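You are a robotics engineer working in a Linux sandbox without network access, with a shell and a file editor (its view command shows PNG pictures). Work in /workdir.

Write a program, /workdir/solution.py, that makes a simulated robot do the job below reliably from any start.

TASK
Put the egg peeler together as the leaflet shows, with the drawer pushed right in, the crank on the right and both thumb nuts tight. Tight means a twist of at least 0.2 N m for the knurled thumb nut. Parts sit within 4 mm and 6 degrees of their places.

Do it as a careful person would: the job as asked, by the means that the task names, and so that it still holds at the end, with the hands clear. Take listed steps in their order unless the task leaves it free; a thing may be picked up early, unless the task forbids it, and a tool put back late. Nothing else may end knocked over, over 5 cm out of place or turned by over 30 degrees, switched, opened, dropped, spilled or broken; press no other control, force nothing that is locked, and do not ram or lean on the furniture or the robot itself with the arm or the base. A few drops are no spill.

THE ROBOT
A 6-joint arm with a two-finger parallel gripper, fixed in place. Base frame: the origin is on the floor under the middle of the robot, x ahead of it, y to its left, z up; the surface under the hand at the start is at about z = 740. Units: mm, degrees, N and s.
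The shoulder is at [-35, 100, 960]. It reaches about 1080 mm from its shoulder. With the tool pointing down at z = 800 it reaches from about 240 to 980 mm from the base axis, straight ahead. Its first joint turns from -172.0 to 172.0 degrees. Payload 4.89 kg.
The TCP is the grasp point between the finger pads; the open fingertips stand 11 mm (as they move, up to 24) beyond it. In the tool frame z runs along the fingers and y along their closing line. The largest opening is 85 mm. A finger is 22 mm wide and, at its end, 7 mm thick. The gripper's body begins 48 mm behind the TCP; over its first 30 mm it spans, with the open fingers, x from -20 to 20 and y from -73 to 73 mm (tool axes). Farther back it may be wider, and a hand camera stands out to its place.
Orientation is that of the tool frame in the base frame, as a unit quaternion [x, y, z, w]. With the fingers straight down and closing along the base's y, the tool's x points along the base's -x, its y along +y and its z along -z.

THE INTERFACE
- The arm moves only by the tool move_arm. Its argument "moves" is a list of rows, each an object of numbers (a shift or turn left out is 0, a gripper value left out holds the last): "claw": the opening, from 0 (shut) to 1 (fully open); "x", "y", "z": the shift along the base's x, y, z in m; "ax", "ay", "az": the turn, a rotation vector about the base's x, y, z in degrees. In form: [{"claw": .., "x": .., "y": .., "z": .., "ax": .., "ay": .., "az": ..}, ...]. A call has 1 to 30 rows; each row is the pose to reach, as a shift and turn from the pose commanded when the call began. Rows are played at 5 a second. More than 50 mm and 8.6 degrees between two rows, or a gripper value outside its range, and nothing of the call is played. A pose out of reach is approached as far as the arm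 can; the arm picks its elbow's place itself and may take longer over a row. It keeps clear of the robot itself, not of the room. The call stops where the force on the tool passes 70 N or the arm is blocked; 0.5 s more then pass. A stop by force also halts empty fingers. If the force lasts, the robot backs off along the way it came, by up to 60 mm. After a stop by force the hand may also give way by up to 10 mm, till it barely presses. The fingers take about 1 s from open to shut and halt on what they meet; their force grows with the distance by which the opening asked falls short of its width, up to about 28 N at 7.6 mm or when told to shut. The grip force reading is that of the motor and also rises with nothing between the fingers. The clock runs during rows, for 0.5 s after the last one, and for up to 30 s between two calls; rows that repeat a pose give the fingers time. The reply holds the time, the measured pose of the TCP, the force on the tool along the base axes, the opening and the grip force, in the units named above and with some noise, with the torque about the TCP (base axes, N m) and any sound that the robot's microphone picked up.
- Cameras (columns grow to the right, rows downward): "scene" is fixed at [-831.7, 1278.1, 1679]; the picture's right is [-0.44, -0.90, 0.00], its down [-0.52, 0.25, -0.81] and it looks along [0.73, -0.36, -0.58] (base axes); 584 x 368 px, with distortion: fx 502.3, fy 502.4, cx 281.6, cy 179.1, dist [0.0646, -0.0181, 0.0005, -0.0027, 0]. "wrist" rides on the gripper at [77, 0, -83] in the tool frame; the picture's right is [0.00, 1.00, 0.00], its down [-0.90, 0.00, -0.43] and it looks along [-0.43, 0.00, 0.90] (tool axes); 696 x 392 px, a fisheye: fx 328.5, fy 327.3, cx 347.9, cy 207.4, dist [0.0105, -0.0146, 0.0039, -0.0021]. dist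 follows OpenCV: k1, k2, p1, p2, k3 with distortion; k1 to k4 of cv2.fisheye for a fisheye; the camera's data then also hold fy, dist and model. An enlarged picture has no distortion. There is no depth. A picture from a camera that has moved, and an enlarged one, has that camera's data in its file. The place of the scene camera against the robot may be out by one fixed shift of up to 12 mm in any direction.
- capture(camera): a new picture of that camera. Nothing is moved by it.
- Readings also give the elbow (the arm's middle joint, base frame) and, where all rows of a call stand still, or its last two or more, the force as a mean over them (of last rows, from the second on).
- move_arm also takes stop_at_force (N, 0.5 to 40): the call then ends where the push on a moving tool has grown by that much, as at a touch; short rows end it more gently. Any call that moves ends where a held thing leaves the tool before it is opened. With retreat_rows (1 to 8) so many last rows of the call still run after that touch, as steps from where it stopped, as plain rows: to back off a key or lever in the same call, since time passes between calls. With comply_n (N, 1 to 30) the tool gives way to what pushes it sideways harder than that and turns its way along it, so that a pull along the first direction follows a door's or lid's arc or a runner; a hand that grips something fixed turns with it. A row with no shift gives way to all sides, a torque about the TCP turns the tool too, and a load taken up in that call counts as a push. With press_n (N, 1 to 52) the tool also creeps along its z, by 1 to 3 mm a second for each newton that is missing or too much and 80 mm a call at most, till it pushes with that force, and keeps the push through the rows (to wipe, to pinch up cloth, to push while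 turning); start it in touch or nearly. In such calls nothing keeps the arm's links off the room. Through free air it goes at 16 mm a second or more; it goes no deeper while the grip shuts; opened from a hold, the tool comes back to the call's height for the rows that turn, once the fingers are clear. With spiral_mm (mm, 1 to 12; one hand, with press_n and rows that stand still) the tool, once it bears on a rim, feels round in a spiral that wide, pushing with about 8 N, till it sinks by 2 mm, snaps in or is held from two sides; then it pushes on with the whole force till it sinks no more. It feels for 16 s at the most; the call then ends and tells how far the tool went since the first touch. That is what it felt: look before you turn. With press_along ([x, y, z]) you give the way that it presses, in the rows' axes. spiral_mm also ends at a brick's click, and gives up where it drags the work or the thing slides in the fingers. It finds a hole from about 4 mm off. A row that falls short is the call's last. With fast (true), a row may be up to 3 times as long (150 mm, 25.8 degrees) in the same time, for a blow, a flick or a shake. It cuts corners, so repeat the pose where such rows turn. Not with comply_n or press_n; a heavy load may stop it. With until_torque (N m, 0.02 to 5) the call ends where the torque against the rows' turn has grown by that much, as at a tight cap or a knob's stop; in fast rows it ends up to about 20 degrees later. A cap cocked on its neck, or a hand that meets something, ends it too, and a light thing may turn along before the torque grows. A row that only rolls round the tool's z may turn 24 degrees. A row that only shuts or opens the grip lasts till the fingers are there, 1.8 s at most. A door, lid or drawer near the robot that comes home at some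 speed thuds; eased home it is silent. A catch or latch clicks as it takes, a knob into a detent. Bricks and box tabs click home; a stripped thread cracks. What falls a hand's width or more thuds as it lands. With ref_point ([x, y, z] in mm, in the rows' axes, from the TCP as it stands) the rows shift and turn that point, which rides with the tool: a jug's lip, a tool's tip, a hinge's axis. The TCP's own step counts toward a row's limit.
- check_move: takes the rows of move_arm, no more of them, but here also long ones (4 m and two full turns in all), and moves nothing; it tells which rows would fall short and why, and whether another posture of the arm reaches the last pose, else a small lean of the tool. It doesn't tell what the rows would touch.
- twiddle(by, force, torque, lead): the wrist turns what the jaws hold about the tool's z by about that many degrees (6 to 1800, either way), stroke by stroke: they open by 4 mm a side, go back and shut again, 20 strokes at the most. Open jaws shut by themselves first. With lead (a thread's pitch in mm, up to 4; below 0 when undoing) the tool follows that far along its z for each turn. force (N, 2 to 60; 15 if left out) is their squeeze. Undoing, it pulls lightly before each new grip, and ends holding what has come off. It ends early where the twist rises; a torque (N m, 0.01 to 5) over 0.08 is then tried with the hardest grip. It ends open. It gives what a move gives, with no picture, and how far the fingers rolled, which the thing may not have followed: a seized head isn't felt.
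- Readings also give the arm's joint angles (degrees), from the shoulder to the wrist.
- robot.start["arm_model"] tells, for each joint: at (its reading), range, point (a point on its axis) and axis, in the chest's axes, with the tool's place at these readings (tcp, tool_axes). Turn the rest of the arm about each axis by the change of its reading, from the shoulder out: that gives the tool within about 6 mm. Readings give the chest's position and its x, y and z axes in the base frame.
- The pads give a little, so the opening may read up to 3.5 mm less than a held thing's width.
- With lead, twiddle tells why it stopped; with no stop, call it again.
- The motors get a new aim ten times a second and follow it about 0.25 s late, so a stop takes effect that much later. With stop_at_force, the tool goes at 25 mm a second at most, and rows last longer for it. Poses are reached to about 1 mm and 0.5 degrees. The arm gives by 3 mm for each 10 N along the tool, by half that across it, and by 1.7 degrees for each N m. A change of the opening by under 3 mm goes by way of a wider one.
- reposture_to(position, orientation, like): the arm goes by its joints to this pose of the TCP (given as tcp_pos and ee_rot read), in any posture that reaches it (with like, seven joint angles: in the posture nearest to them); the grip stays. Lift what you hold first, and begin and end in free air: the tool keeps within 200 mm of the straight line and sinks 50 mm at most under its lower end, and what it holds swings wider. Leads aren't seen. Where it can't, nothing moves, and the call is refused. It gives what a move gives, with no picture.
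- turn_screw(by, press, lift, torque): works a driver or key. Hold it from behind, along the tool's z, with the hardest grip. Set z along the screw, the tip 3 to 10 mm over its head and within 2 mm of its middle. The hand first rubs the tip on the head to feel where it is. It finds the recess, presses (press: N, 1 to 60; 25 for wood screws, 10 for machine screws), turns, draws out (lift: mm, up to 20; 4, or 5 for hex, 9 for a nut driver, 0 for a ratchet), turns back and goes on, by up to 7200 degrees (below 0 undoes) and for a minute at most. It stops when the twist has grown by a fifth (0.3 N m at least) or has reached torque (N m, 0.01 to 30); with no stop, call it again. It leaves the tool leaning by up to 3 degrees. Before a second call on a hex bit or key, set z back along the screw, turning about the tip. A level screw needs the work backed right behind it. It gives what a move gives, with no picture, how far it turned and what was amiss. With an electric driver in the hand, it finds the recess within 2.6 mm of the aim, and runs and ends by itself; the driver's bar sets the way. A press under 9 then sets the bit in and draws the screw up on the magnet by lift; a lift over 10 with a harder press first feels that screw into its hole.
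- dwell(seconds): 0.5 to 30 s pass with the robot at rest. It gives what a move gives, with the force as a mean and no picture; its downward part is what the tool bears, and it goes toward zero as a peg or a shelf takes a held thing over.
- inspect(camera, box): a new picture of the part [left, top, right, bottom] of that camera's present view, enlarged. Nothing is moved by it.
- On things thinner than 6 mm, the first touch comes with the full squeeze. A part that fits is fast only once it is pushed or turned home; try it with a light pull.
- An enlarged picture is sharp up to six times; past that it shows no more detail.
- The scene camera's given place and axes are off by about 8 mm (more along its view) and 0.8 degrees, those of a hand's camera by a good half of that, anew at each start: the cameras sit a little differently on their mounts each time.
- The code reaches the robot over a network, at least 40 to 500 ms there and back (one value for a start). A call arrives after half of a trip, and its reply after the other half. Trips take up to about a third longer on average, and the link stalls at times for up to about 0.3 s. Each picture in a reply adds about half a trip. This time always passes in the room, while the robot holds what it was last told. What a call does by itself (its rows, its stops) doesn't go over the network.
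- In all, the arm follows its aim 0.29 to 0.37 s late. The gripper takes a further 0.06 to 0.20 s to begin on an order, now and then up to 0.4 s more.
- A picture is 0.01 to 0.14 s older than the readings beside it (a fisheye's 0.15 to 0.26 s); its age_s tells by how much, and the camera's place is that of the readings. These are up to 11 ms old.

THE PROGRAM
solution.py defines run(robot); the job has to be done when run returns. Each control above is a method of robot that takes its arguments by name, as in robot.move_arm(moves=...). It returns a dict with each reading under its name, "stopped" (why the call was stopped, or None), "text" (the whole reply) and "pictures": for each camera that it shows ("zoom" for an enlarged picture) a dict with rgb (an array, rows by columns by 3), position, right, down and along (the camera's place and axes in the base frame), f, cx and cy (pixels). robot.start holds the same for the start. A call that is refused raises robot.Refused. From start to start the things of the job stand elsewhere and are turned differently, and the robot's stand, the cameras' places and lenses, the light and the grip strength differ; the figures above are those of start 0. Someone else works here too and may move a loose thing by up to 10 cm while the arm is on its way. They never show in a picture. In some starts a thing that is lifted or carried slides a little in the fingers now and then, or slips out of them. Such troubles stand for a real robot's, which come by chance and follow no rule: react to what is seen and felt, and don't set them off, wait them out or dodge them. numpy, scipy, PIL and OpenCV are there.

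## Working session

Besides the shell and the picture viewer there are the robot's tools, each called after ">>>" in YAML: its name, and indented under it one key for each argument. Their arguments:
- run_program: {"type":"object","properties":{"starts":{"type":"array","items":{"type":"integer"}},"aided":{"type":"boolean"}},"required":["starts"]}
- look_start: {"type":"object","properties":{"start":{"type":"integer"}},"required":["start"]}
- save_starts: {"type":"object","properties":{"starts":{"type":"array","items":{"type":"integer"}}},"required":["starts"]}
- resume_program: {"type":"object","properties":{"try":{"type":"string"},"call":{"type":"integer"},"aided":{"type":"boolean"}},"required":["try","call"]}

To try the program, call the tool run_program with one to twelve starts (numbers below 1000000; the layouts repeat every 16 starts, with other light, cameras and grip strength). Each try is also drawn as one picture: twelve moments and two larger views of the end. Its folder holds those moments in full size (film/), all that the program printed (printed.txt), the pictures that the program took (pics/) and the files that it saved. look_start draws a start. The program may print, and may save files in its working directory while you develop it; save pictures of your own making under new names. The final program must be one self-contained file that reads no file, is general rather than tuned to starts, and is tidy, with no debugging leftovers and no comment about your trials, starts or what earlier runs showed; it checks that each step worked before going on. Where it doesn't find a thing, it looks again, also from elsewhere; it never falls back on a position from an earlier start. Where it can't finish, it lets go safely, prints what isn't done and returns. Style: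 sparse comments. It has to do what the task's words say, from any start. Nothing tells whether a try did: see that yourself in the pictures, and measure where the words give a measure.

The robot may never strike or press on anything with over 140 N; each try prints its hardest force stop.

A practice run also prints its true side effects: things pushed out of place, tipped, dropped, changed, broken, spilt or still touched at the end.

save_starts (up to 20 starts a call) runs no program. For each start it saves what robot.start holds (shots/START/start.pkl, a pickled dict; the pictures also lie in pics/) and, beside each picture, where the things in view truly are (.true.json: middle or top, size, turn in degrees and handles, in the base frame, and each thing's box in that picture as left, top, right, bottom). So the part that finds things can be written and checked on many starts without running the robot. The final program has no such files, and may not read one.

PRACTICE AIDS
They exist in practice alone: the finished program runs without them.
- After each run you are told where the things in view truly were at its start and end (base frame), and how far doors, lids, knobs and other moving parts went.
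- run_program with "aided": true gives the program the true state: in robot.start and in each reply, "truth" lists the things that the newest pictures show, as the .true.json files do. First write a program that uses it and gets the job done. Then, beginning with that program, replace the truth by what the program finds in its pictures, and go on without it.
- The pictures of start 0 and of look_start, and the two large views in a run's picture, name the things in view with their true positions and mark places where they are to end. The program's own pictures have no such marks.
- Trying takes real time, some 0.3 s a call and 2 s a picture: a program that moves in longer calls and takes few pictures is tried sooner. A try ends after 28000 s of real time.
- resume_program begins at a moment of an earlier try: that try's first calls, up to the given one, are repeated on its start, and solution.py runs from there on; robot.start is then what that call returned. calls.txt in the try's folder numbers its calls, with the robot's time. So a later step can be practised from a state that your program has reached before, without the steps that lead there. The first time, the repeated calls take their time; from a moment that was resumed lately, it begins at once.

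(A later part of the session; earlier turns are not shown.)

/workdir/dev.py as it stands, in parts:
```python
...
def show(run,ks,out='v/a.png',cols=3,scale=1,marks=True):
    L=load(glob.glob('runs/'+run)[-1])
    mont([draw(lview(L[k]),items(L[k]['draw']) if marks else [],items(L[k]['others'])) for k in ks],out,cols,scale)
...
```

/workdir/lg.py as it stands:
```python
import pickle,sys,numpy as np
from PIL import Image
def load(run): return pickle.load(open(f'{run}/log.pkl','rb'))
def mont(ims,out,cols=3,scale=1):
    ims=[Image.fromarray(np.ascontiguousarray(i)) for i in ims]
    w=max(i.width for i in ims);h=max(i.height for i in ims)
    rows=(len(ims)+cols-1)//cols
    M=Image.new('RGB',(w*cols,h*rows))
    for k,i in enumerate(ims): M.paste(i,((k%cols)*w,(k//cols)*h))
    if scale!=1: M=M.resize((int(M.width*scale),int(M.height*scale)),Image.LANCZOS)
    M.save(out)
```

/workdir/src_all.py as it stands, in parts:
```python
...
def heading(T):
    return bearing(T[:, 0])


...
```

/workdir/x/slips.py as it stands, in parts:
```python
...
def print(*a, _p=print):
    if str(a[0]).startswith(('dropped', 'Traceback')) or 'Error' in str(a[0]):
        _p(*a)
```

View /workdir/v/a.png

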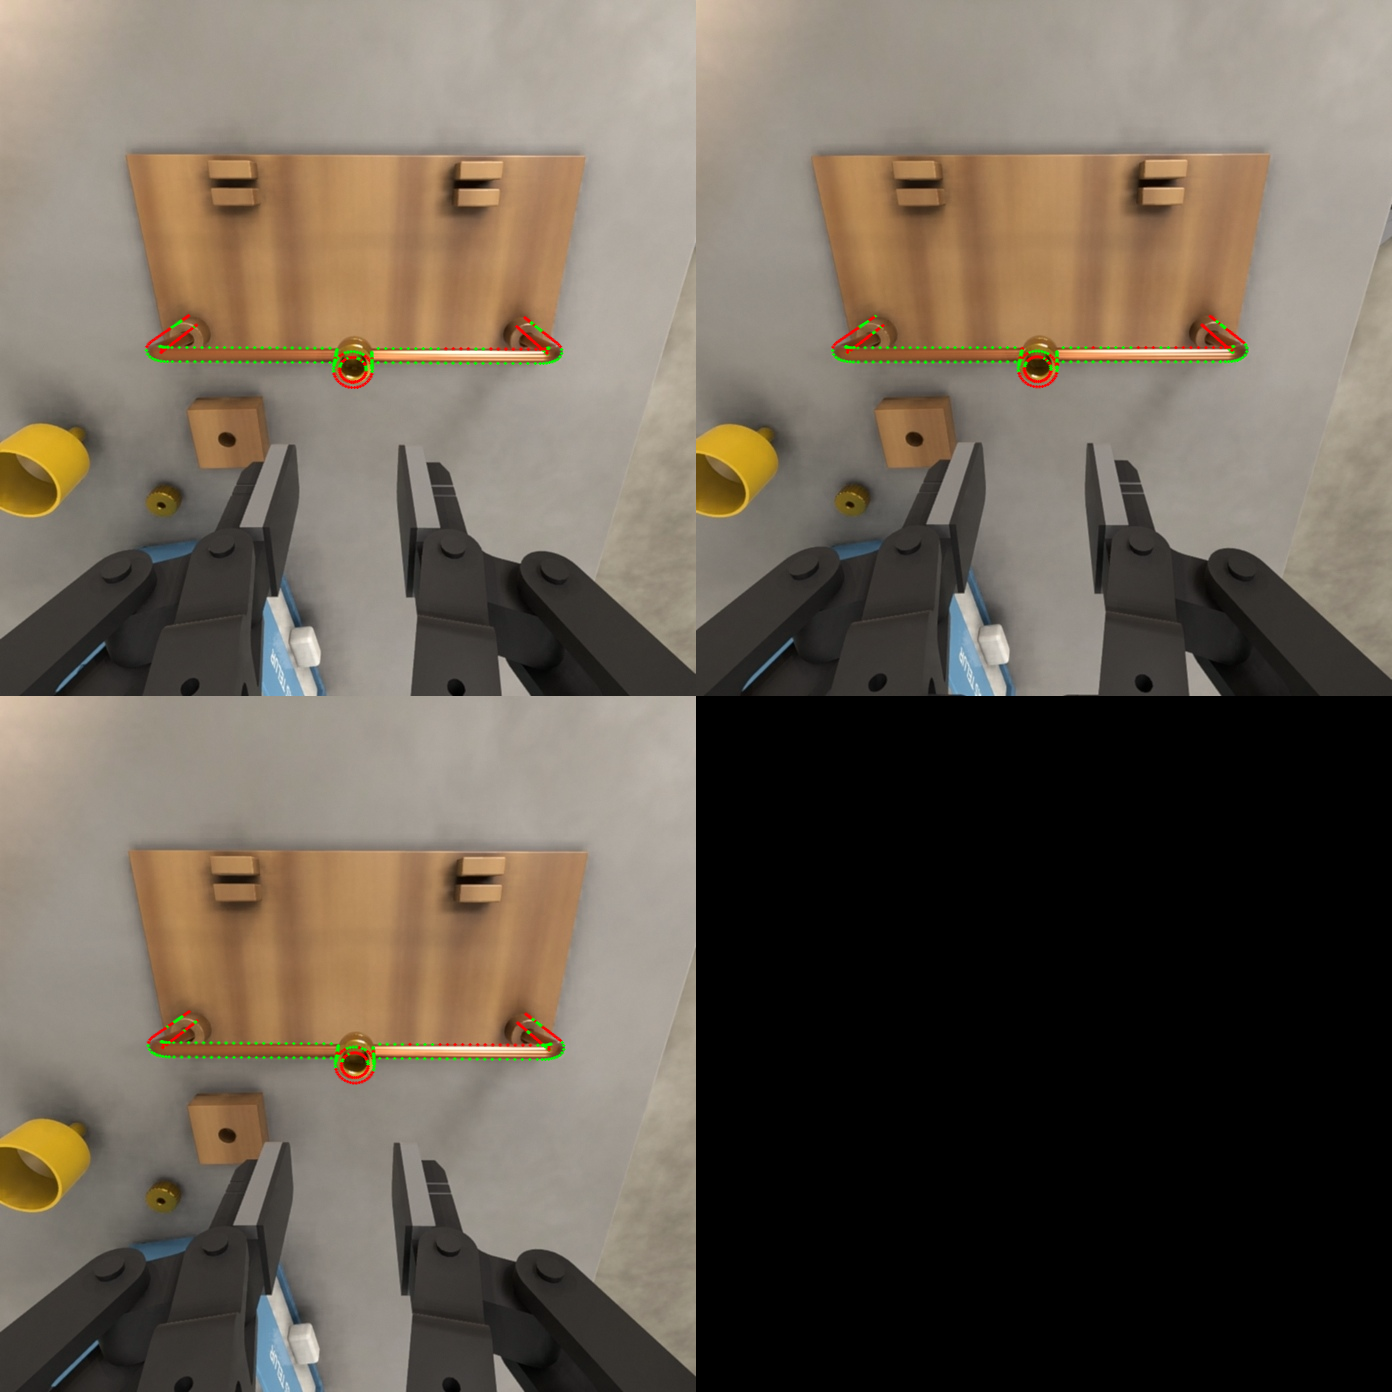

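```bash
cd /workdir; sed -n 1,60p runs/020_start105/log.txt | cut -c1-200
```

```text
  31   52.9 calibrate <0.76 n9437>
  31   52.9 loose [('water funnel', [450.4, 638.3, 744.3, -0.0]), ('shell drawer', [185.8, 638.7, 744.3, -51.3]), ('rubber roller', [112.0, 843.8, 765.6, 50.5]), ('rubber roller', [62.8, 884.7, 765.6,
  31   52.9 STEP drawer
  31   52.9 plan 7.84 [1, -1, -1, -1, 1, 1, 1, 1, 1, 1, 1, 1, 1, 1, 1, 1, 1] ['shell drawer']
  31   52.9 aside shell drawer inf
  31   52.9 plan 10.13 [1, -1, 1] ['water funnel']
  31   52.9 aside water funnel 0.36 0 52.60 0.02 0.00 [0. 0. 1.] [570.51 666.07 744.32]
  33   85.7 spot water funnel <0.91 n160> [-0.05  1.27  0.    0.    0.    0.  ] #0
  35   90.5 descend None [ 0.37 -0.69 -0.22 -0.02 -0.01  0.16] [-0.2  0.  -0.1]
  36   92.3 grip 52.90 52.60 42.90 [ 0.   -0.18  1.24]
  37   94.8 lifted 52.90 [0.2  0.02 0.24] [0.01 0.   0.01]
  39   99.7 held water funnel <0.36 n148> [ 0.61  0.02  0.72 -0.02 -0.22  0.  ] SLID <0.79 n148> [ 3.77 -0.08 -0.05  0.17 -0.5   0.  ] #1
  43  109.9 sunk False [-0.02 -0.36 20.37] [ 0.07 -0.22  0.18] [-0.19 -0.67  0.34] [-0.02 -0.01  0.04]
  44  112.5 sunk False [-0.12 -0.26 13.47] [ 0.07 -0.22  0.18] [-0.36 -0.76  0.24] [ 0.   -0.03 -0.02]
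  45  115.2 sunk False [ 0.08 -0.16  6.17] [ 0.07 -0.22  0.18] [-0.36 -0.83  0.1 ] [ 0.01 -0.01  0.02]
  46  117.3 sunk False [-0.07 -0.04 -0.23] [ 0.17 -0.26  0.18] [-0.4  -0.5   2.41] [-0.04 -0.01  0.05]
  48  120.4 plan 4.13 [1, -1, 1] []
  48  120.4 turn 1 1 3 [-120.   -0.    0.] [  0. -63.  90.]
  60  156.5 follow <0.87 n2494> [-0.87  1.04 -0.   -0.    0.    0.54]
  60  156.5 plan 3.13 [-1, -1, 1, 1] []
  60  156.5 turn -1 2 4 [120.  -0.   0.] [  0. -63.  90.]
  71  187.8 follow <0.87 n2525> [-0.66 -2.56  0.   -0.    0.    0.41]
  71  187.8 plan 1.92 [1, 1] []
  71  187.8 turn 1 2 2 [-120.   -0.    0.] [  0. -63.  90.]
  83  221.3 follow <0.87 n2533> [-2.35 -0.35  0.   -0.    0.    0.45]
  83  221.3 plan 0.31 [] []
  83  221.3 take shell drawer 0.20 0 [128.66   0.02  -0.07] [130.88   0.     0.  ]
  85  225.0 spot shell drawer <0.28 n302> [-5.94  5.75 -0.   -0.    0.    1.62] #2
  85  225.0 TROUBLE the shell drawer is not where it was 
 112  269.4 follow <0.87 n2538> [-0.08 -0.11 -0.   -0.    0.    0.02]
 112  269.4 loose [('water funnel', [570.7, 667.1, 744.3, -0.0]), ('shell drawer', [140.3, 672.9, 744.3, -51.7]), ('rubber roller', [112.4, 843.8, 765.6, 50.6]), ('rubber roller', [63.1, 884.5, 765.6,
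 112  269.4 STEP drawer
 112  269.4 plan 0.14 [] []
 112  269.4 take shell drawer 0.20 0 [128.25   0.06  -0.1 ] [130.91   0.     0.  ]
 114  302.4 spot shell drawer <0.85 n280> [ 0.06 -0.55 -0.   -0.   -0.   -0.38] #3
 116  307.2 descend None [-0.24 -0.19 -0.39  0.26  0.01 -0.02] [-0.1 -1.  -0.2]
 117  309.0 grip 25.00 24.50 43.90 [-0.29  0.04  0.25]
 118  311.5 lifted 25.00 [ 0.09 -0.15 -1.24] [-0.06  0.09  0.02]
 120  314.2 held shell drawer <0.63 n180> [ 0.96 -0.06 -1.14 -0.69  0.12  0.03] SLID <0.79 n183> [ 3.93 -0.2  -0.09 -0.27 -0.15 -0.02] #4
 120  314.2 frame <0.80 n196> [ 0.33  0.36 -0.   -0.   -0.   -0.19] #5
 123  320.8 drawer in -62 True [  -0.43 -123.32   12.02    0.18   -0.26    0.18] [-1.2 -0.6 -0.7]
 126  324.9 held shell drawer <0.78 n182> [-0.03 -0.09  0.03  0.   -0.01 -0.01] #6
 126  324.9 frame <0.78 n205> [-0.08  0.39 -0.    0.   -0.   -0.23] #7
 129  331.5 drawer in -62 True [   0.2  -123.57   11.88   -0.23   -0.18    0.19] [ 0.   0.2 -1.7]
 132  335.2 held shell drawer <0.78 n183> [-0.02 -0.02  0.02  0.    0.01  0.  ] #8
 132  335.2 frame <0.78 n206> [ 0.11  0.83 -0.   -0.   -0.   -0.41] #9
 135  341.7 drawer in -62 True [  -0.67 -122.89   10.18   -0.11    0.11    0.19] [ 0.2 -0.1 -1. ]
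 136  343.0 TROUBLE the shell drawer does not go in 
 138  345.2 held shell drawer <0.77 n132> [-0.18  0.05  0.37  0.13  0.86  0.05] #10
 142  355.8 sunk False [ 0.19 -0.54 13.7 ] [ 0.13 -0.2  -0.  ] [ 0.3  -0.08 -0.11] [ 0.02 -0.01 -0.03]
 143  358.7 sunk False [-0.11 -0.64  6.5 ] [ 0.13 -0.2  -0.  ] [0.34 0.11 0.13] [-0.04 -0.03 -0.03]
 144  361.6 sunk False [-0.15 -0.69 -0.02] [ 0.18 -0.56 -0.  ] [-0.13  0.05  2.05] [ 0.01  0.2  -0.03]
 173  409.4 follow <0.84 n2533> [-0.1   0.37  0.   -0.    0.   -0.21]
 173  409.4 loose [('water funnel', [570.8, 666.9, 744.3, -0.0]), ('shell drawer', [136.2, 673.7, 744.3, -51.7]), ('rubber roller', [111.9, 843.4, 765.6, 50.5]), ('rubber roller', [62.6, 884.1, 765.6,
 173  409.4 STEP drawer
 173  409.4 plan 0.14 [] []
 173  409.4 take shell drawer 0.20 0 [128.27   0.06  -0.03] [130.7   0.    0. ]
 175  442.4 spot shell drawer <0.89 n303> [-0.7  -0.24 -0.   -0.   -0.   -0.33] #11
 177  447.3 descend None [ 0.18 -0.53 -0.21  0.22  0.06  0.15] [-0.5 -0.1 -0.8]
 178  449.0 grip 24.70 24.50 43.40 [-0.18  0.02  0.05]
```

```bash
cd /workdir; cat src/a_base.py src/c_vision.py
```

```text
"""Puts the egg peeler together in the leaflet's order, guided by the hand camera and by touch.

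Lengths are in mm and angles in degrees. Poses are 4 x 4 matrices. The frame's own axes are
x to the right, y to the back and z up.
"""
import itertools

import cv2
import numpy as np
from scipy import fft, ndimage
from scipy.spatial import KDTree
from scipy.spatial.transform import Rotation

X, Y, Z = np.eye(3)


class Trouble(Exception):
    """A step did not work."""


def pose(x=0.0, y=0.0, z=0.0, yaw=0.0, pitch=0.0, roll=0.0):
    T = np.eye(4)
    T[:3, :3] = Rotation.from_euler('ZYX', [yaw, pitch, roll], degrees=True).as_matrix()
    T[:3, 3] = x, y, z
    return T


def twist(d):
    T = np.eye(4)
    T[:3, :3] = Rotation.from_rotvec(d[3:6], degrees=True).as_matrix()
    T[:3, 3] = d[:3]
    return T


def untwist(T):
    return np.r_[T[:3, 3], Rotation.from_matrix(T[:3, :3]).as_rotvec(degrees=True)]


def inv(T):
    return np.linalg.inv(T)


def apply(T, points):
    return np.asarray(points, float) @ T[:3, :3].T + T[:3, 3]


def raised(T, dz):
    return pose(z=dz) @ T


def norm(v):
    return np.linalg.norm(v, axis=-1)


def unit(v):
    return v / (norm(v)[..., None] + 1e-12)


def wrap(angle):
    return (angle + 180.0) % 360.0 - 180.0


def bearing(v):
    return float(np.degrees(np.arctan2(v[1], v[0])))


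def heading(T):
    return bearing(T[:, 0])


def direction(angle):
    return np.array([np.cos(np.radians(angle)), np.sin(np.radians(angle)), 0.0])


def tilt(T):
    return float(np.degrees(np.arccos(np.clip(T[2, 2], -1, 1))))


def lean(T):
    return min(tilt(T), 180 - tilt(T))


FINGERS_DOWN = np.diag([-1.0, 1.0, -1.0, 1.0])


def tool(point, yaw, pitch=0.0, roll=0.0):
    """Fingers down, the camera looking toward yaw; a pitch swings the fingertips that way."""
    return pose(*point, yaw, -pitch, roll) @ FINGERS_DOWN


def tool_angles(T):
    yaw, pitch, roll = Rotation.from_matrix((T @ FINGERS_DOWN)[:3, :3]).as_euler('ZYX', degrees=True)
    return np.array([yaw, -pitch, roll])


def upright(T):
    return tool(T[:3, 3], tool_angles(T)[0])


def tip_length(gap):
    """How far the fingertips stand beyond the TCP at this opening."""
    return float(np.interp(gap, [0, 17, 34, 51, 68, 85], [23.9, 24.4, 23.3, 20.8, 17.2, 11.1]))


# ---------------------------------------------------------------- fitting shapes to pictures

CAMERA = np.array([[0, -0.9025, -0.4308, 77], [1, 0, 0, 0], [0, -0.4308, 0.9025, -83], [0, 0, 0, 1]])


class View:
    """A picture with its camera; mount is the error of the camera's seat, in its own axes."""

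    def __init__(self, picture, hand=None, gap=85.0, mount=np.eye(4)):
        self.rgb, self.hand, self.gap = np.asarray(picture['rgb']), hand, gap
        self.given = np.eye(4)
        axes = np.array([picture['right'], picture['down'], picture['along']], float).T
        self.given[:3, :3], self.given[:3, 3] = Rotation.from_matrix(axes).as_matrix(), picture['position']
        self.focal = np.array([picture['f'], picture.get('fy', picture['f'])], float)
        self.centre = np.array([picture['cx'], picture['cy']], float)
        self.model, self.dist = picture.get('model'), picture.get('dist')
        self.T = self.given @ mount
        self.tones = np.log(cv2.GaussianBlur(self.rgb.astype(np.float32), (0, 0), 0.9) + 25)

    @property
    def eye(self):
        return self.T[:3, 3]

    def pixels(self, v):
        k = self.dist
        if self.model == 'fisheye':
            r = norm(v[..., :2]) + 1e-9
            t = np.arctan2(r, v[..., 2]).clip(0, 1.3)
            xy = v[..., :2] * (t * np.polyval([*k[3::-1], 1], t * t) / r)[..., None]
        else:
            xy = v[..., :2] / v[..., 2:].clip(1e-3)
            if self.model:
                xy = xy * np.polyval([k[1], k[0], 1], (xy * xy).sum(-1).clip(0, 1.5))[..., None]
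        return xy * self.focal + self.centre

    def project(self, points):
        return self.pixels(apply(inv(self.T), points))

    def rays(self, uv):
        bent, k = (np.asarray(uv, float) - self.centre) / self.focal, self.dist
        size = r = norm(bent) + 1e-9
        if self.model:
            for _ in range(5):
                r = size / np.polyval([*k[3::-1], 1] if self.model == 'fisheye' else [k[1], k[0], 1], r * r)
        t = r if self.model == 'fisheye' else np.arctan(r)
        return np.concatenate([bent * (np.sin(t) / size)[..., None], np.cos(t)[..., None]], -1) @ self.T[:3, :3].T

    def on_level(self, uv, z):
        rays = self.rays(uv)
        return self.eye + rays * ((z - self.eye[2]) / np.minimum(rays[..., 2], -0.02))[..., None]

    def inside(self, uv, margin=3.0):
        height, width = self.rgb.shape[:2]
        ok = (uv > margin).all(-1) & (uv[..., 0] < width - 1 - margin) & (uv[..., 1] < height - 1 - margin)
        return ok & (norm((uv - self.centre) / self.focal) < 1.0) if self.model == 'fisheye' else ok

    def hidden(self, points, others=()):
        hidden = np.zeros(len(points), bool)
        hand = [] if self.hand is None else [(hand_shape(self.gap), self.hand)]
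        for shape, T in [*others, *hand]:
            hidden |= shape.hides(apply(inv(T), points), apply(inv(T), self.eye))
        return hidden


def sample(image, uv):
    uv = uv.astype(np.float32)
    return cv2.remap(image, uv[..., 0], uv[..., 1], cv2.INTER_LINEAR, borderMode=cv2.BORDER_REPLICATE)


class Probes:
    """Edge strength across each visible edge point of a shape, and how the point moves with the pose."""

    def __init__(self, shape, T, view, reach, others=(), thin=1):
        points, tangents, hues = (a[::thin] for a in shape.outline(apply(inv(T), view.eye)))
        world = apply(T, points)
        keep = view.inside(view.project(world)) & ~view.hidden(world, others)
        points, tangents, hues = points[keep], tangents[keep], hues[keep]
        self.count = len(points)
        if not self.count:
            return
        M = inv(view.T) @ T
        local = apply(M, points)
        self.uv = view.pixels(local)
        along = unit(view.pixels(local + 0.1 * tangents @ M[:3, :3].T) - self.uv)
        self.across = along[:, ::-1] * [1, -1]
        slope = np.stack([((view.pixels(local + 0.01 * e) - self.uv) * self.across).sum(1) * 100
                          for e in (X, Y, Z)], 1)
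        self.scale = norm(slope)
        own = slope @ M[:3, :3]
        self.by_pose = np.c_[own, np.radians(np.cross(points, own))]
        self.by_mount = -np.c_[slope, np.radians(np.cross(local, slope))]
        self.half = int(np.clip(reach * np.median(self.scale), 4, 150))
        steps = np.arange(-self.half - 1, self.half + 2)[None, :, None]
        line = self.uv[:, None] + steps * self.across[:, None]
        strips = np.array([sample(view.tones, line + k * along[:, None]) for k in (-1.5, 0, 1.5)])
        strips[:, hues] = 2.5 * (strips[:, hues] - 0.9 * strips[:, hues].mean(-1, keepdims=True))
        a, b, c = strips
        mean = (a + b + c) / 3
        self.slope = norm(mean[:, 2:] - mean[:, :-2]) / 2
        clean = (self.slope - 0.5 * norm(c - a)[:, 1:-1] / 3).clip(0) * view.inside(line[:, 1:-1], 1)
        self.strength = clean ** 2 / (clean ** 2 + 0.022 ** 2)

    def offsets(self, spread):
        """The nearest good edge to each point, in pixels, and its weight."""
        g = self.slope
        peak = (g[:, 1:-1] >= g[:, :-2]) & (g[:, 1:-1] > g[:, 2:])
        steps = np.arange(1 - self.half, self.half)
        merit = peak * self.strength[:, 1:-1] * g[:, 1:-1] ** 0.3 / (1 + (steps / spread[:, None]) ** 2)
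        rows, best = np.arange(self.count), merit.argmax(1)
        left, mid, right = (g[rows, best + k] for k in range(3))
        fine = (0.5 * (left - right) / (left - 2 * mid + right - 1e-9)).clip(-0.5, 0.5)
        return steps[best] + fine, self.strength[rows, best + 1] * peak[rows, best]


class Fit:
    def __init__(self, T, support=0.0, count=0, sigma=np.full(6, np.inf), mount=None):
        self.T, self.support, self.count, self.sigma, self.mount = T, support, count, sigma, mount


def scan(shape, T, views, spans, steps, others=()):
    """The pose on a grid about T at which most edge points meet an edge."""
    grid = np.array(list(itertools.product(*(np.arange(-int(s / h), int(s / h) + 1) * h
                                             for s, h in zip(spans, steps)))), np.float32)
    lever = np.radians(norm(shape.points).max())
    reach, blur = norm(spans[:3]) + lever * norm(spans[3:]), 0.4 * max(steps[:3])
    total = np.zeros(len(grid))
    for view in views:
        p = Probes(shape, T, view, reach, others, max(1, len(shape.points) // 250))
        if p.count:
            width = max(1, int(round(blur * np.median(p.scale))))
            peaks = p.strength * (p.slope >= ndimage.maximum_filter1d(p.slope, 3, axis=1))
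            soft = ndimage.gaussian_filter1d(ndimage.maximum_filter1d(peaks, 2 * width + 1, axis=1), width, axis=1)
            soft = np.pad(soft - 0.5 * ndimage.uniform_filter1d(soft, 12 * width + 1, axis=1), ((0, 0), (1, 1)))
            at = np.rint(grid @ p.by_pose.T.astype(np.float32) + p.half + 1).astype(np.int32).clip(0, 2 * p.half + 2)
            total += soft[np.arange(p.count), at].sum(1)
    total -= 1e-3 * norm(grid)
    return T @ twist(grid[total.argmax()].astype(float))


def refine(shape, T, views, freedom, others=(), spreads=(2.0, 1.2, 0.7, 0.4, 0.3, 0.3), mount=None):
    """Least squares on the edges. freedom holds each axis's prior spread; a given mount is fitted too."""
    weight = 1 / np.maximum(np.r_[freedom, [8] * 3, [1] * 3], 1e-3) ** 2
    size, start, fit = 6 if mount is None else 12, T, Fit(T)
    for spread in spreads:
        rows, errors, weights, hits = [], [], [], []
        for view in views:
            p = Probes(shape, T, view, 3 * spread, others)
            if p.count:
                wide = np.maximum(spread * p.scale, 0.7)
                offset, good = p.offsets(wide)
                rows.append(np.c_[p.by_pose, p.by_mount][:, :size])
                errors.append(offset)
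                weights.append(good / (1 + (offset / wide) ** 2) ** 2 / (4 * wide ** 2))
                hits.append(good * (np.abs(offset) < np.maximum(0.6 * p.scale, 1.0)))
        if not rows:
            return Fit(T)
        J, e, w, hit = map(np.concatenate, (rows, errors, weights, hits))
        drift = np.r_[untwist(inv(start) @ T), np.zeros(6) if mount is None else untwist(mount)]
        H = J.T @ (J * w[:, None]) + np.diag(weight[:size])
        d = np.linalg.solve(H, J.T @ (w * e) - (weight * drift)[:size])
        T = T @ twist(d)
        if mount is not None:
            mount = mount @ twist(d[6:])
            for view in views:
                view.T = view.given @ mount
        fit = Fit(T, float(hit.mean()), len(hit), np.sqrt(np.diag(np.linalg.inv(H))), mount)
    return fit



def settle(shape, T, views, others=()):
    """The fit of a part that may lie any way up, from a rough pose."""
    level, axes = levelled(shape, T)
    levers = [norm(np.cross(level.points, axis)).max() for axis in (X, Y, Z)]
    steps = np.r_[1.2, 1.2, 2, np.degrees(1.5 / np.maximum(levers, 20))]
    for spans in ((4, 4, 3, 0, 0, 3), (0, 2, 3, 5, 3, 0), (3, 3, 0, 0, 0, 3)):
        axes = scan(level, axes, views, 1.01 * steps * spans, steps, others)
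    fit = refine(level, axes, views, [4] * 3 + [8] * 3, others, (2, 1.5, 1.0, 0.7, 0.4, 0.3))
    fit.T = fit.T @ level.local
    return fit
```

```bash
cd /workdir; python -c "
from dev import *
show('020_start105',[2,3,4,5],cols=2)
L=load('runs/020_start105')
for k in (2,3,5,7):
    print(L[k]['draw'][0][1][:3,3], heading(L[k]['draw'][0][1]), [(t['name'],t['centre'],t.get('turn_deg', t.get('turn'))) for t in L[k]['truth'].values() if 'drawer' in t['name'] or 'frame' in t['name']])
"; ls runs/020_start105 runs/020_start105/film
```

```text
[186.38 647.16 744.32] -49.72471333694562 [('egg peeler frame', [286.0, 749.0, 817.0], None), ('shell drawer', [133.0, 666.0, 757.0], None)]
[139.97 672.49 744.32] -52.126840773702554 [('egg peeler frame', [286.0, 749.0, 817.0], None), ('shell drawer', [133.0, 666.0, 757.0], None)]
[284.23 749.48 744.32] -49.278012674160514 [('egg peeler frame', [286.0, 749.0, 817.0], None), ('shell drawer', [178.0, 656.0, 878.0], None)]
[283.98 749.8  744.32] -49.32067725003773 [('egg peeler frame', [286.0, 749.0, 817.0], None), ('shell drawer', [176.0, 659.0, 878.0], None)]
runs/020_start105:
calls.txt
film
film.png
log.pkl
log.txt
pics
printed.txt
solution.py

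runs/020_start105/film:
00_0s.png
01_42s.png
02_100s.png
03_157s.png
04_229s.png
05_319s.png
06_466s.png
07_604s.png
08_853s.png
09_1175s.png
10_1306s.png
11_1514s.png
```

View /workdir/v/a.png

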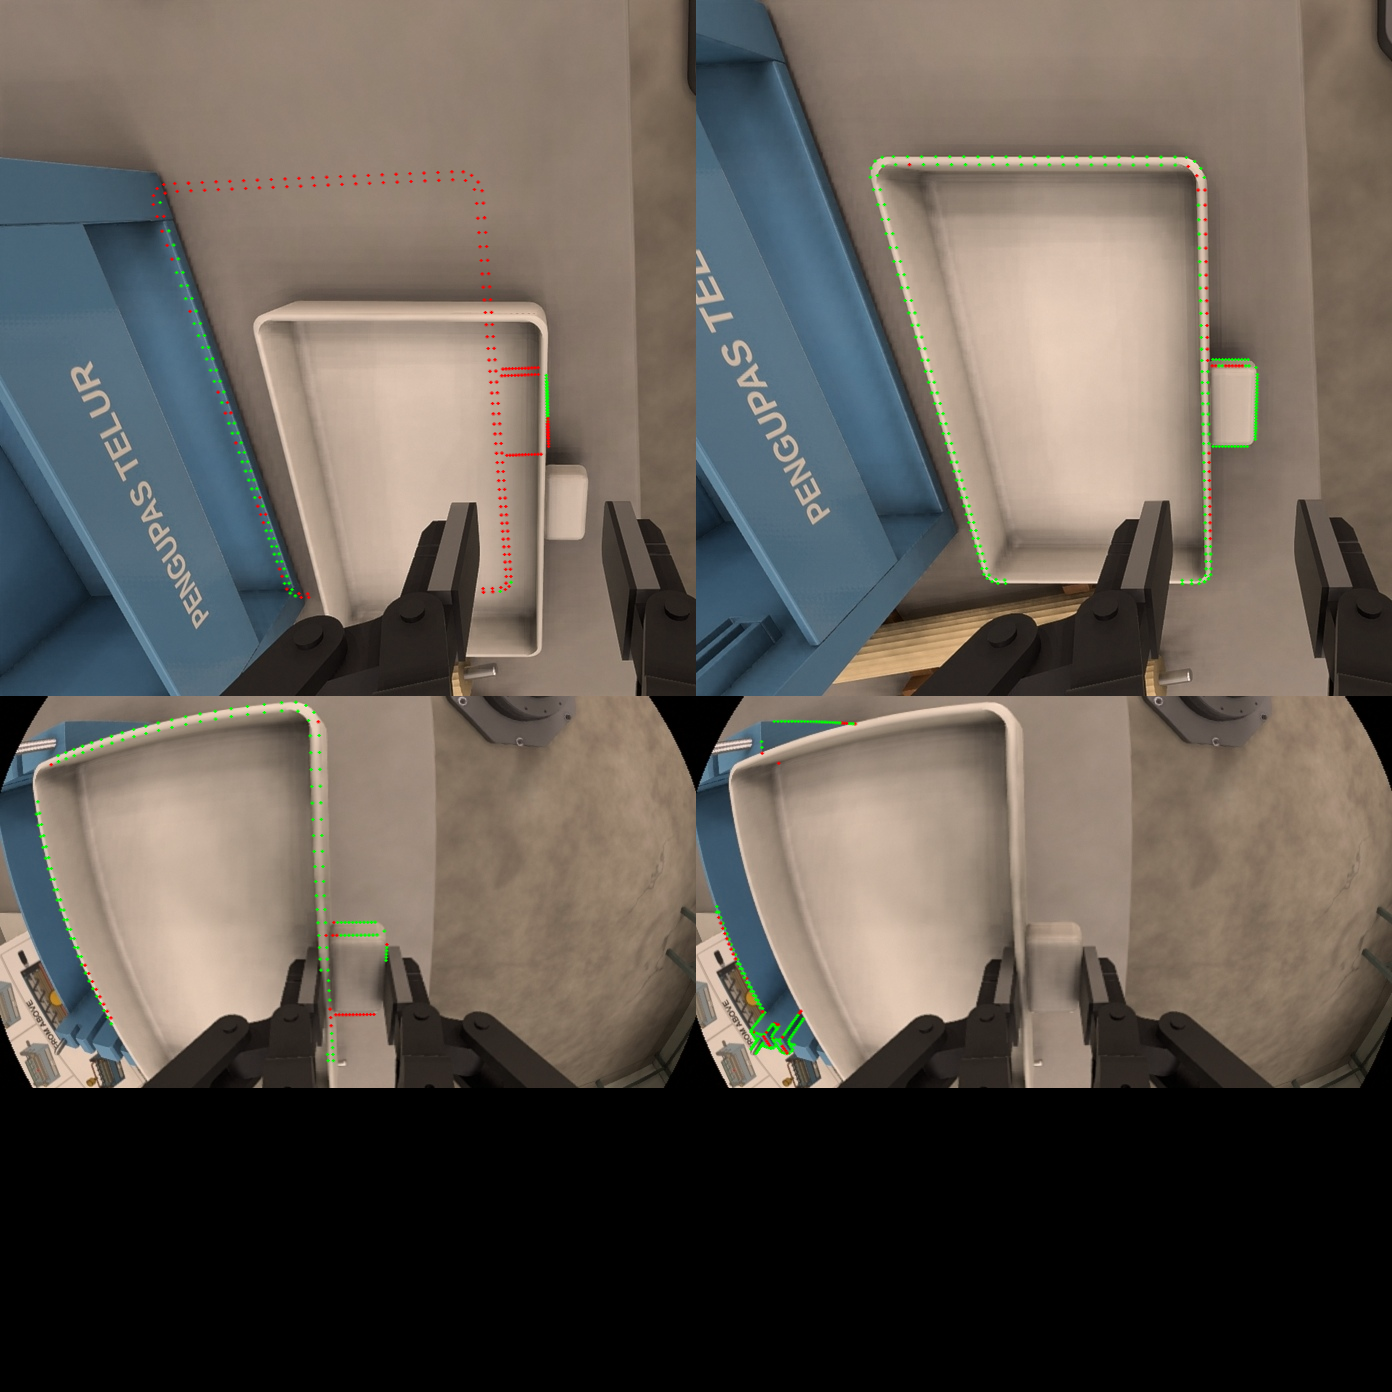

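```bash
cd /workdir; cat src/d_find.py
```

```text
# ---------------------------------------------------------------- finding things on the table

class Grid:
    def __init__(self, points, margin, cell):
        points = np.asarray(points)[..., :2].reshape(-1, 2)
        self.cell, self.low = cell, points.min(0) - margin
        self.size = np.ceil((points.max(0) + margin - self.low) / cell).astype(int)
        self.xy = self.low + cell * np.stack(np.indices(self.size), -1)

    def level(self, z):
        return np.dstack([self.xy, np.full(self.size, z)])

    def index(self, points):
        i = np.rint((np.asarray(points)[..., :2] - self.low) / self.cell).astype(int).clip(0, self.size - 1)
        return i[..., 0], i[..., 1]

    def hull(self, points):
        mask = np.zeros(self.size, np.uint8)
        cells = np.rint((np.asarray(points)[:, :2] - self.low) / self.cell).astype(np.int32)
        return cv2.fillConvexPoly(mask, cv2.convexHull(cells[:, ::-1].copy()), 1) > 0

    def distance(self, mask):
        return ndimage.distance_transform_edt(~mask) * self.cell


def areas(mask):
    """For each cell of the mask, the size of its connected patch."""
    labels, _ = ndimage.label(mask)
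    return np.bincount(labels.ravel())[labels] * mask


def disc(radius):
    return norm(np.stack(np.indices((2 * radius + 1,) * 2), -1) - radius) <= radius + 0.3


def rectangle(x, y):
    return np.array([(a, b, 0.0) for a, b in itertools.product(x, y)])


def footprint(shape, T, margin=0.0):
    low, high = (shape.points - shape.radii[:, None]).min(0), (shape.points + shape.radii[:, None]).max(0)
    for a, b, _ in shape.rods:
        low, high = np.min([low, a, b], 0), np.max([high, a, b], 0)
    return apply(T, list(itertools.product(*zip(low - margin, high + margin))))


def tints(image):
    return np.dstack([image[..., 0] - image[..., 1], image[..., 2] - image[..., 1], image.mean(2)])


def paint(colours, low, high):
    """How well colours, as redness, blueness and lightness against the table's, lie in a range."""
    outside = np.maximum(np.subtract(low, colours), colours - high).clip(0) / [0.05, 0.07, 0.15]
    return (1 - norm(outside)).clip(0)


BLUE = (-0.5, 0.13, -0.7), (-0.18, 0.33, 0.4)
WHITE = (-0.06, -0.05, 0.17), (0.04, 0.1, 1.0)
CREAM = (0.01, -0.26, 0.0), (0.12, -0.12, 0.8)
DARK = (-0.08, -0.04, -1.6), (0.04, 0.1, -0.25)
BRASS = (-0.02, -1.3, -1.0), (0.28, -0.38, 0.7)
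GREEN = (-0.4, -0.2, -0.6), (-0.07, 0.03, 0.4)
COPPER = (0.22, -0.6, -0.9), (0.6, -0.15, 0.3)
WOOD = (0.12, -0.45, -1.0), (0.4, -0.13, 0.5)
GREY = (-0.035, -0.06, -0.45), (0.06, 0.04, 0.6)


class Kind:
    """A sort of part: the heights and rolls at which it rests, and the level and spots by which it is found."""

    def __init__(self, shape, count, heights, level, colour, spots, period=180, least=0.25, rolls=(0,)):
        self.shape, self.count, self.heights, self.level = shape, count, heights, level
        self.colour, self.spots, self.period, self.least = colour, np.array(spots, float), period, least
        self.rests = [pose(z=np.mean(heights), roll=roll) for roll in rolls]
        self.on_table = pose(z=heights[0] * (shape in (ROLLER, SPIRAL)), roll=rolls[0])


def spots_along(xs, y, z):
    return [(x, y, z) for x in xs]


def spots_round(radius, z):
    return [radius * direction(a) + z * Z for a in range(0, 360, 45)]


HANDLE_SPOTS = spots_along((-30, -10, 0, 10, 30), -74, 28)
KINDS = {kind.shape: kind for kind in (
    Kind(FUNNEL, 1, (0, 5), 68.5, BRASS, spots_round(20, 66), 0),
    Kind(DRAWER, 1, (0,), 33.6, WHITE, spots_along((-50, 0, 50), -15, 30) + spots_along((-50, 0, 50), 15, 30)),
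    Kind(ROLLER, 2, (15, 21.3), 18, CREAM, spots_along(range(-80, 81, 20), 0, 8)),
    Kind(PIPE, 1, (6,), 74.3, COPPER, spots_along((-90, -60, -30, 30, 60, 90), 0, 68.3)),
    Kind(GUARD, 1, (6,), 81, GREEN, spots_along(range(-80, 81, 20), 0, 55)),
    Kind(BAR, 2, (0,), 16, DARK, spots_along((-40, -27, -14, 14, 27, 40), 0, 14), least=0.4),
    Kind(SPIRAL, 1, (15.5,), 15, DARK, spots_along((144, 151, 158), -CRANK, 0), 360, rolls=(8, 172)),
    Kind(NUT, 2, (0,), 14.7, BRASS, spots_round(8, 14), 0, 0.45))}


class Survey:
    """Whole pictures of the table from several places."""

    def __init__(self, views, table, middle):
        self.views, self.table, self.colours, self.clear = views, table, [], []
        for view in views:
            uv = np.stack(np.indices(view.rgb.shape[:2])[::-1], -1)
            far = view.on_level(uv[::4, ::4], table)
            hand = view.hidden(far.reshape(-1, 3)).reshape(far.shape[:2])
            clear = view.inside(uv) & ~ndimage.binary_dilation(hand).repeat(4, 0).repeat(4, 1)[:len(uv), :uv.shape[1]]
            colours = tints(view.tones)
            seen = clear[::4, ::4]
            near = norm(far - middle)[seen]
            grey = colours[::4, ::4][seen][near <= max(400, np.percentile(near, 15))]
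            self.colours.append(colours - np.median(grey, 0))
            self.clear.append(clear.astype(np.float32))

    def mask(self, points):
        for view, clear in zip(self.views, self.clear):
            uv = view.project(points).clip(-2000, 2000).astype(np.int32)
            cv2.fillConvexPoly(clear, cv2.convexHull(uv), 0)

    def layers(self, points):
        """Each picture's colours at the points, with how well it sees them."""
        for view, colours, clear in zip(self.views, self.colours, self.clear):
            uv = view.project(points)
            yield sample(colours, uv), sample(clear, uv) * (400 / norm(points - view.eye).clip(300)) ** 4

    def share(self, points, colour):
        good, total = 0.0, 0.02
        for colours, weight in self.layers(points):
            good, total = good + weight * paint(colours, *colour), total + weight
        return good / total

    def edges(self, grid, z):
        """Edges that lie on a level, as complex numbers of twice their normal's angle."""
        field, total = 0.0, 0.1
        for colours, weight in self.layers(grid.level(z)):
            gx, gy = np.gradient(colours * [1.3, 0.8, 1.0], axis=(0, 1))
            square = ((gx + 1j * gy) ** 2).sum(2)
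            weight = ndimage.minimum_filter(weight, 3)
            field, total = field + weight * square / (np.abs(square) + 0.04 ** 2), total + weight
        return (field / total).astype(np.complex64)

    def guesses(self, kind, grid, allowed, number):
        """The poses at which the part's outline from above best meets the edges and colours."""
        field = self.edges(grid, self.table + kind.level) * allowed
        height = apply(kind.rests[0], kind.spots)[:, 2].mean()
        colour = self.share(grid.level(self.table + height), kind.colour).astype(np.float32) * allowed
        maps = [np.ascontiguousarray(m) for m in (field.real, field.imag, colour)]
        best, which, poses = np.full(grid.size, -1.0, np.float32), np.zeros(grid.size, int), []
        for rest in kind.rests:
            points, tangents, _ = kind.shape.outline(apply(inv(rest), (1, 1, 3000)))
            level = (np.abs(apply(rest, points)[:, 2] - kind.level) < 15) & (np.abs(tangents @ rest[2, :3]) < 0.6)
            points, tangents = points[level], tangents[level]
            size = norm(points[:, :2]).max()
            half = int(size / grid.cell) + 3
            if not poses:
                shape = [fft.next_fast_len(n + half, True) for n in grid.size]
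                maps = fft.rfft2(maps, shape)
            for yaw in np.arange(0, kind.period or 1e-3, np.degrees(1.4 * grid.cell / size)):
                T, stamp = pose(yaw=yaw) @ rest, np.zeros((3, *shape), np.float32)
                angle = 2 * np.arctan2(*(tangents @ T[1::-1, :3].T).T)
                for layer, where, values in zip(stamp, (points, points, kind.spots),
                                                (-np.cos(angle), -np.sin(angle), 0.3)):
                    np.add.at(layer, tuple(-np.rint(apply(T, where)[:, :2] / grid.cell).astype(int).T),
                              values / len(where))
                score = fft.irfft2((maps * fft.rfft2(stamp)).sum(0), shape)[:grid.size[0], :grid.size[1]]
                which[score > best] = len(poses)
                best = np.maximum(best, score)
                poses.append(T)
        for _ in range(number):
            at = np.unravel_index(best.argmax(), best.shape)
            yield pose(*grid.xy[at], self.table) @ poses[which[at]]
            best[norm(grid.xy - grid.xy[at]) < 18] = -1

    def find(self, kind, grid, allowed, others=(), spare=2):
        """Fits of that sort of part, the likeliest first, each with its merit."""
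        found = []
        for T in self.guesses(kind, grid, allowed, spare + kind.count):
            views = [view for view, clear in zip(self.views, self.clear) if sample(clear, view.project(T[None, None, :3, 3]))]
            views = sorted(views, key=lambda view: norm(view.eye - T[:3, 3]))[:4]
            if kind.shape is DRAWER:
                T = max(T, T @ pose(yaw=180), key=lambda T: self.contrast(apply(T, HANDLE_SPOTS)))
            T = scan(kind.shape, T, views, (15, 4, 3, 0, 0, 2 * bool(kind.period)), (1.5, 1, 3, 1, 1, 1), others)
            T = refine(kind.shape, T, views, (3, 3, 3, 0.1, 0.1, 2), others, (1.5, 1.0)).T
            T[2, 3] = min(np.add(kind.heights, self.table), key=lambda z: abs(T[2, 3] + 1 - z))
            fit = refine(kind.shape, T, views, (3, 3, 0, 0.1, 0.1, 2), others, (1.0, 0.7))
            fit.merit = fit.support * (0.4 + 0.6 * self.share(apply(fit.T, kind.spots)[None], kind.colour).mean())
            found.append(fit)
        return sorted(found, key=lambda fit: -fit.merit)

    def parts(self, wanted, grid, allowed, others=()):
        """The (shape, pose) of the wanted shapes that are seen."""
        found, allowed = [], allowed.copy()
        for shape, kind in KINDS.items():
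            left = wanted.count(shape)
            for fit in self.find(kind, grid, allowed, [*others, *found]) if left else ():
                if left and fit.merit > kind.least and allowed[grid.index(fit.T[:3, 3])]:
                    found.append((shape, fit.T))
                    allowed &= ~grid.hull(footprint(shape, fit.T, 4))
                    left -= 1
        return found

    def seeds(self, kind, grid, others):
        """Points that the pictures agree to have the part's colour, away from known parts."""
        cells = np.vstack([grid.level(self.table + z)[::2, ::2] for z in range(2, 200, 4)])
        votes, seen = np.sum([(paint(colours, *kind.colour) * (weight > 0), weight > 0)
                              for colours, weight in self.layers(cells)], 0)
        seeds = cells[votes > np.maximum(1.7, 0.75 * seen)]
        for shape, T in others:
            distance, nearest = KDTree(apply(T, shape.points)).query(seeds)
            seeds = seeds[distance > shape.radii[nearest] + (0 if shape is FRAME else 12 if shape is kind.shape else 8)]
        return seeds

    def tumbles(self, kind, seeds, number=16):
        """Poses, any way up, at which the part's edges meet edges of its colour: a random search from the seeds."""
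        shape, random, fields = kind.shape, np.random.default_rng(0), []
        for colours, clear in zip(self.colours, self.clear):
            own = paint(colours, *kind.colour)
            gy, gx = np.gradient(np.dstack([colours, own]), axis=(0, 1))
            square = ((gx + 1j * gy) ** 2).sum(2)
            square *= ndimage.maximum_filter(own, 5) * clear / (np.abs(square) + 0.06 ** 2)
            fields.append(np.dstack([square.real, square.imag]).astype(np.float32))
        some = random.permutation(np.r_[:len(shape.points), np.flatnonzero(shape.radii)])[:70]
        points, flanks = shape.points[some] - middle(shape), (shape.radii[some] * random.choice([-1, 1], len(some)))[:, None]
        size, R = norm(points).max(), Rotation.random(4000, random_state=0).as_matrix()
        centres = random.choice(seeds, len(R)) - np.einsum('nij,nj->ni', R, random.choice(points, len(R)))

        def merit(R, centres):
            world, tangents = points @ R.transpose(0, 2, 1) + centres[:, None], shape.tangents[some] @ R.transpose(0, 2, 1)
            total = -0.01 * (self.table - 3 - world[..., 2].min(1)).clip(0)
            for view, field in zip(self.views, soft):
                normals = np.cross(tangents, unit(world - view.eye))
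                (u, v), (a, b) = (normals @ view.T[:3, :2]).T, sample(field, view.project(world + flanks * unit(normals))).T
                total += (a * (u * u - v * v) + 2 * b * u * v).mean(0)
            return total
        for blur in np.geomspace(0.06 * size + 1.5, 1.2, 4):
            soft = [cv2.GaussianBlur(field, (0, 0), blur * view.focal[0] / norm(view.eye - seeds.mean(0)))
                    for view, field in zip(self.views, fields)]
            best = merit(R, centres)
            for step in np.tile([2 * blur, blur, 0.5 * blur], 9):
                turned = Rotation.from_rotvec(random.normal(0, 1.3 * step / size, centres.shape)).as_matrix() @ R
                shifted = centres + random.normal(0, 0.7 * step, centres.shape)
                score = merit(turned, shifted)
                better = score > best
                R[better], centres[better], best[better] = turned[better], shifted[better], score[better]
            order = np.argsort(-best)
            bins = np.rint(np.c_[centres / (0.25 * size), 2 * R[:, :, 2], 2 * R[:, :, 0] * bool(kind.period)])[order]
            order = order[np.sort(np.unique(bins, axis=0, return_index=True)[1])][:len(R) // 3]
            R, centres = R[order], centres[order]
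        turns = Rotation.from_matrix(R[:number]).as_rotvec(degrees=True)
        return [twist(np.r_[centre, turn]) @ pose(*-middle(shape)) for centre, turn in zip(centres, turns)]

    def seek(self, kind, centre, radius, others, hints=()):
        """The best fit of a part that may have fallen within the radius."""
        shape = kind.shape
        grid = Grid([centre], radius + norm(shape.points - middle(shape)).max(), 3)
        allowed = ~np.any([grid.hull(footprint(*thing)) for thing in others], 0)
        guesses = [*hints, *(fit.T for fit in self.find(kind, grid, allowed, others, 1))]
        seeds = self.seeds(kind, grid, others)
        if len(seeds) and shape is not SPIRAL:
            rolls = {NUT: (0, 180), BAR: (0, 90)}.get(shape, (0,))
            guesses += [rolled_over(shape, T, roll) for T in self.tumbles(kind, seeds) for roll in rolls]
        fits = [settle(shape, T, self.views, others) for T in guesses]
        for fit in fits:
            colour = self.share(apply(fit.T, kind.spots)[None], kind.colour).mean()
            fit.merit = (fit.support - 0.3) * (0.2 + 0.8 * colour) * fit.count / len(shape.points) / len(self.views)
            if any(other is shape and norm(apply(T - fit.T, middle(shape))) < 14 for other, T in others):
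                fit.merit = -1.0
        self.fits = fits  #dev
        return max(fits, key=lambda fit: fit.merit)

    def bare(self, grid):
        """Where some picture shows a wide stretch of smooth grey table."""
        votes = np.zeros(grid.size)
        for colours, weight in self.layers(grid.level(self.table)):
            gx, gy = np.gradient(colours, axis=(0, 1))
            smooth = (np.hypot(norm(gx), norm(gy)) < 0.045) & (paint(colours, *GREY) > 0.5)
            votes += areas(ndimage.binary_opening(smooth & (weight > 0.1))) * grid.cell ** 2 > 5000
        return votes > 0

    def screened(self, grid, boxes):
        """Where the boxes hide the table from all pictures that reach there."""
        reached, seen = np.zeros((2, *grid.size), bool)
        for view, (_, weight) in zip(self.views, self.layers(grid.level(self.table))):
            height = view.eye[2] - self.table
            shadows = [grid.hull(view.eye + (box - view.eye) * height / (view.eye[2] - box[:, 2:])) for box in boxes]
            reached |= weight > 0.1
            seen |= (weight > 0.1) & ~np.any(shadows, 0)
        return reached & ~seen

    def contrast(self, points):
        """How much lighter the middle points are than the two outer ones."""
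        light, total = 0.0, 1e-3
        for colours, weight in self.layers(points[None]):
            light += weight.min() * (np.median(colours[0, 1:-1, 2]) - colours[0, [0, -1], 2].max())
            total += weight.min()
        return light / total

    def frame(self, grid):
        """The rough place of the largest blue thing, if it has the frame's size; front and back are not told apart."""
        blue = np.min([self.share(grid.level(self.table + z), BLUE) for z in (5, 50, 95)], 0) > 0.45
        sizes = areas(ndimage.binary_opening(blue, iterations=3))
        if sizes.max() * grid.cell ** 2 < 0.5 * 4 * WALL_OUT * HALF_DEPTH:
            return None
        cells = grid.xy[sizes == sizes.max()]
        centre, (a, b), angle = cv2.minAreaRect(cells.astype(np.float32))
        return pose(*centre, self.table, angle + (0 if a > b else 90))


def place_frame(rough, view, reach=24):
    """The frame in one picture, from a rough guess."""
    fits = []
    for turn in (0, 180):
        T = scan(FRAME, rough @ pose(yaw=turn), [view], (reach, reach, 6, 0, 0, 12), (2.5, 2.5, 6, 1, 1, 1.5))
        fits.append(refine(FRAME, T, [view], (9, 9, 9, 1, 1, 3), spreads=(3, 2, 1.5, 1.0, 0.7, 0.4, 0.3)))
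    return max(fits, key=lambda fit: fit.support)


def calibrate(rough, views, wide):
    """The frame's pose and the camera's seat, from pictures that look at the frame from different sides."""
    first = max((place_frame(rough, view) for view in views[:3]), key=lambda fit: fit.support)
    rows, sides, good = [], [], []
    for view in views:
        T = scan(FRAME, first.T, [view], (18, 18, 12, 0, 0, 0), (2, 2, 3, 1, 1, 1))
        fit = refine(FRAME, T, [view], (9, 9, 9, 1, 1, 1), spreads=(2, 1.5, 1.0, 0.7, 0.4, 0.3))
        if fit.support > 0.7 * first.support:
            R, arm = view.given[:3, :3], fit.T[:3, 3] - view.eye
            rows.append(np.c_[np.eye(3), -R, np.radians(np.cross(arm, R.T).T)])
            sides.append(fit.T[:3, 3])
            good.append(view)
    if len(good) < 3:
        return Fit(first.T)
    prior = np.c_[np.zeros((6, 3)), np.diag([0.03] * 3 + [0.5] * 3)]
    d = np.linalg.lstsq(np.vstack([*rows, prior]), np.r_[np.ravel(sides), np.zeros(6)], rcond=None)[0]
    fit = Fit(pose(*d[:3], heading(first.T)), mount=twist(d[3:]))
    for used in (good, good + wide):
        for view in used:
            view.T = view.given @ fit.mount
        fit = refine(FRAME, fit.T, used, (5, 5, 5, 0.01, 0.01, 2), mount=fit.mount)
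    return fit
```

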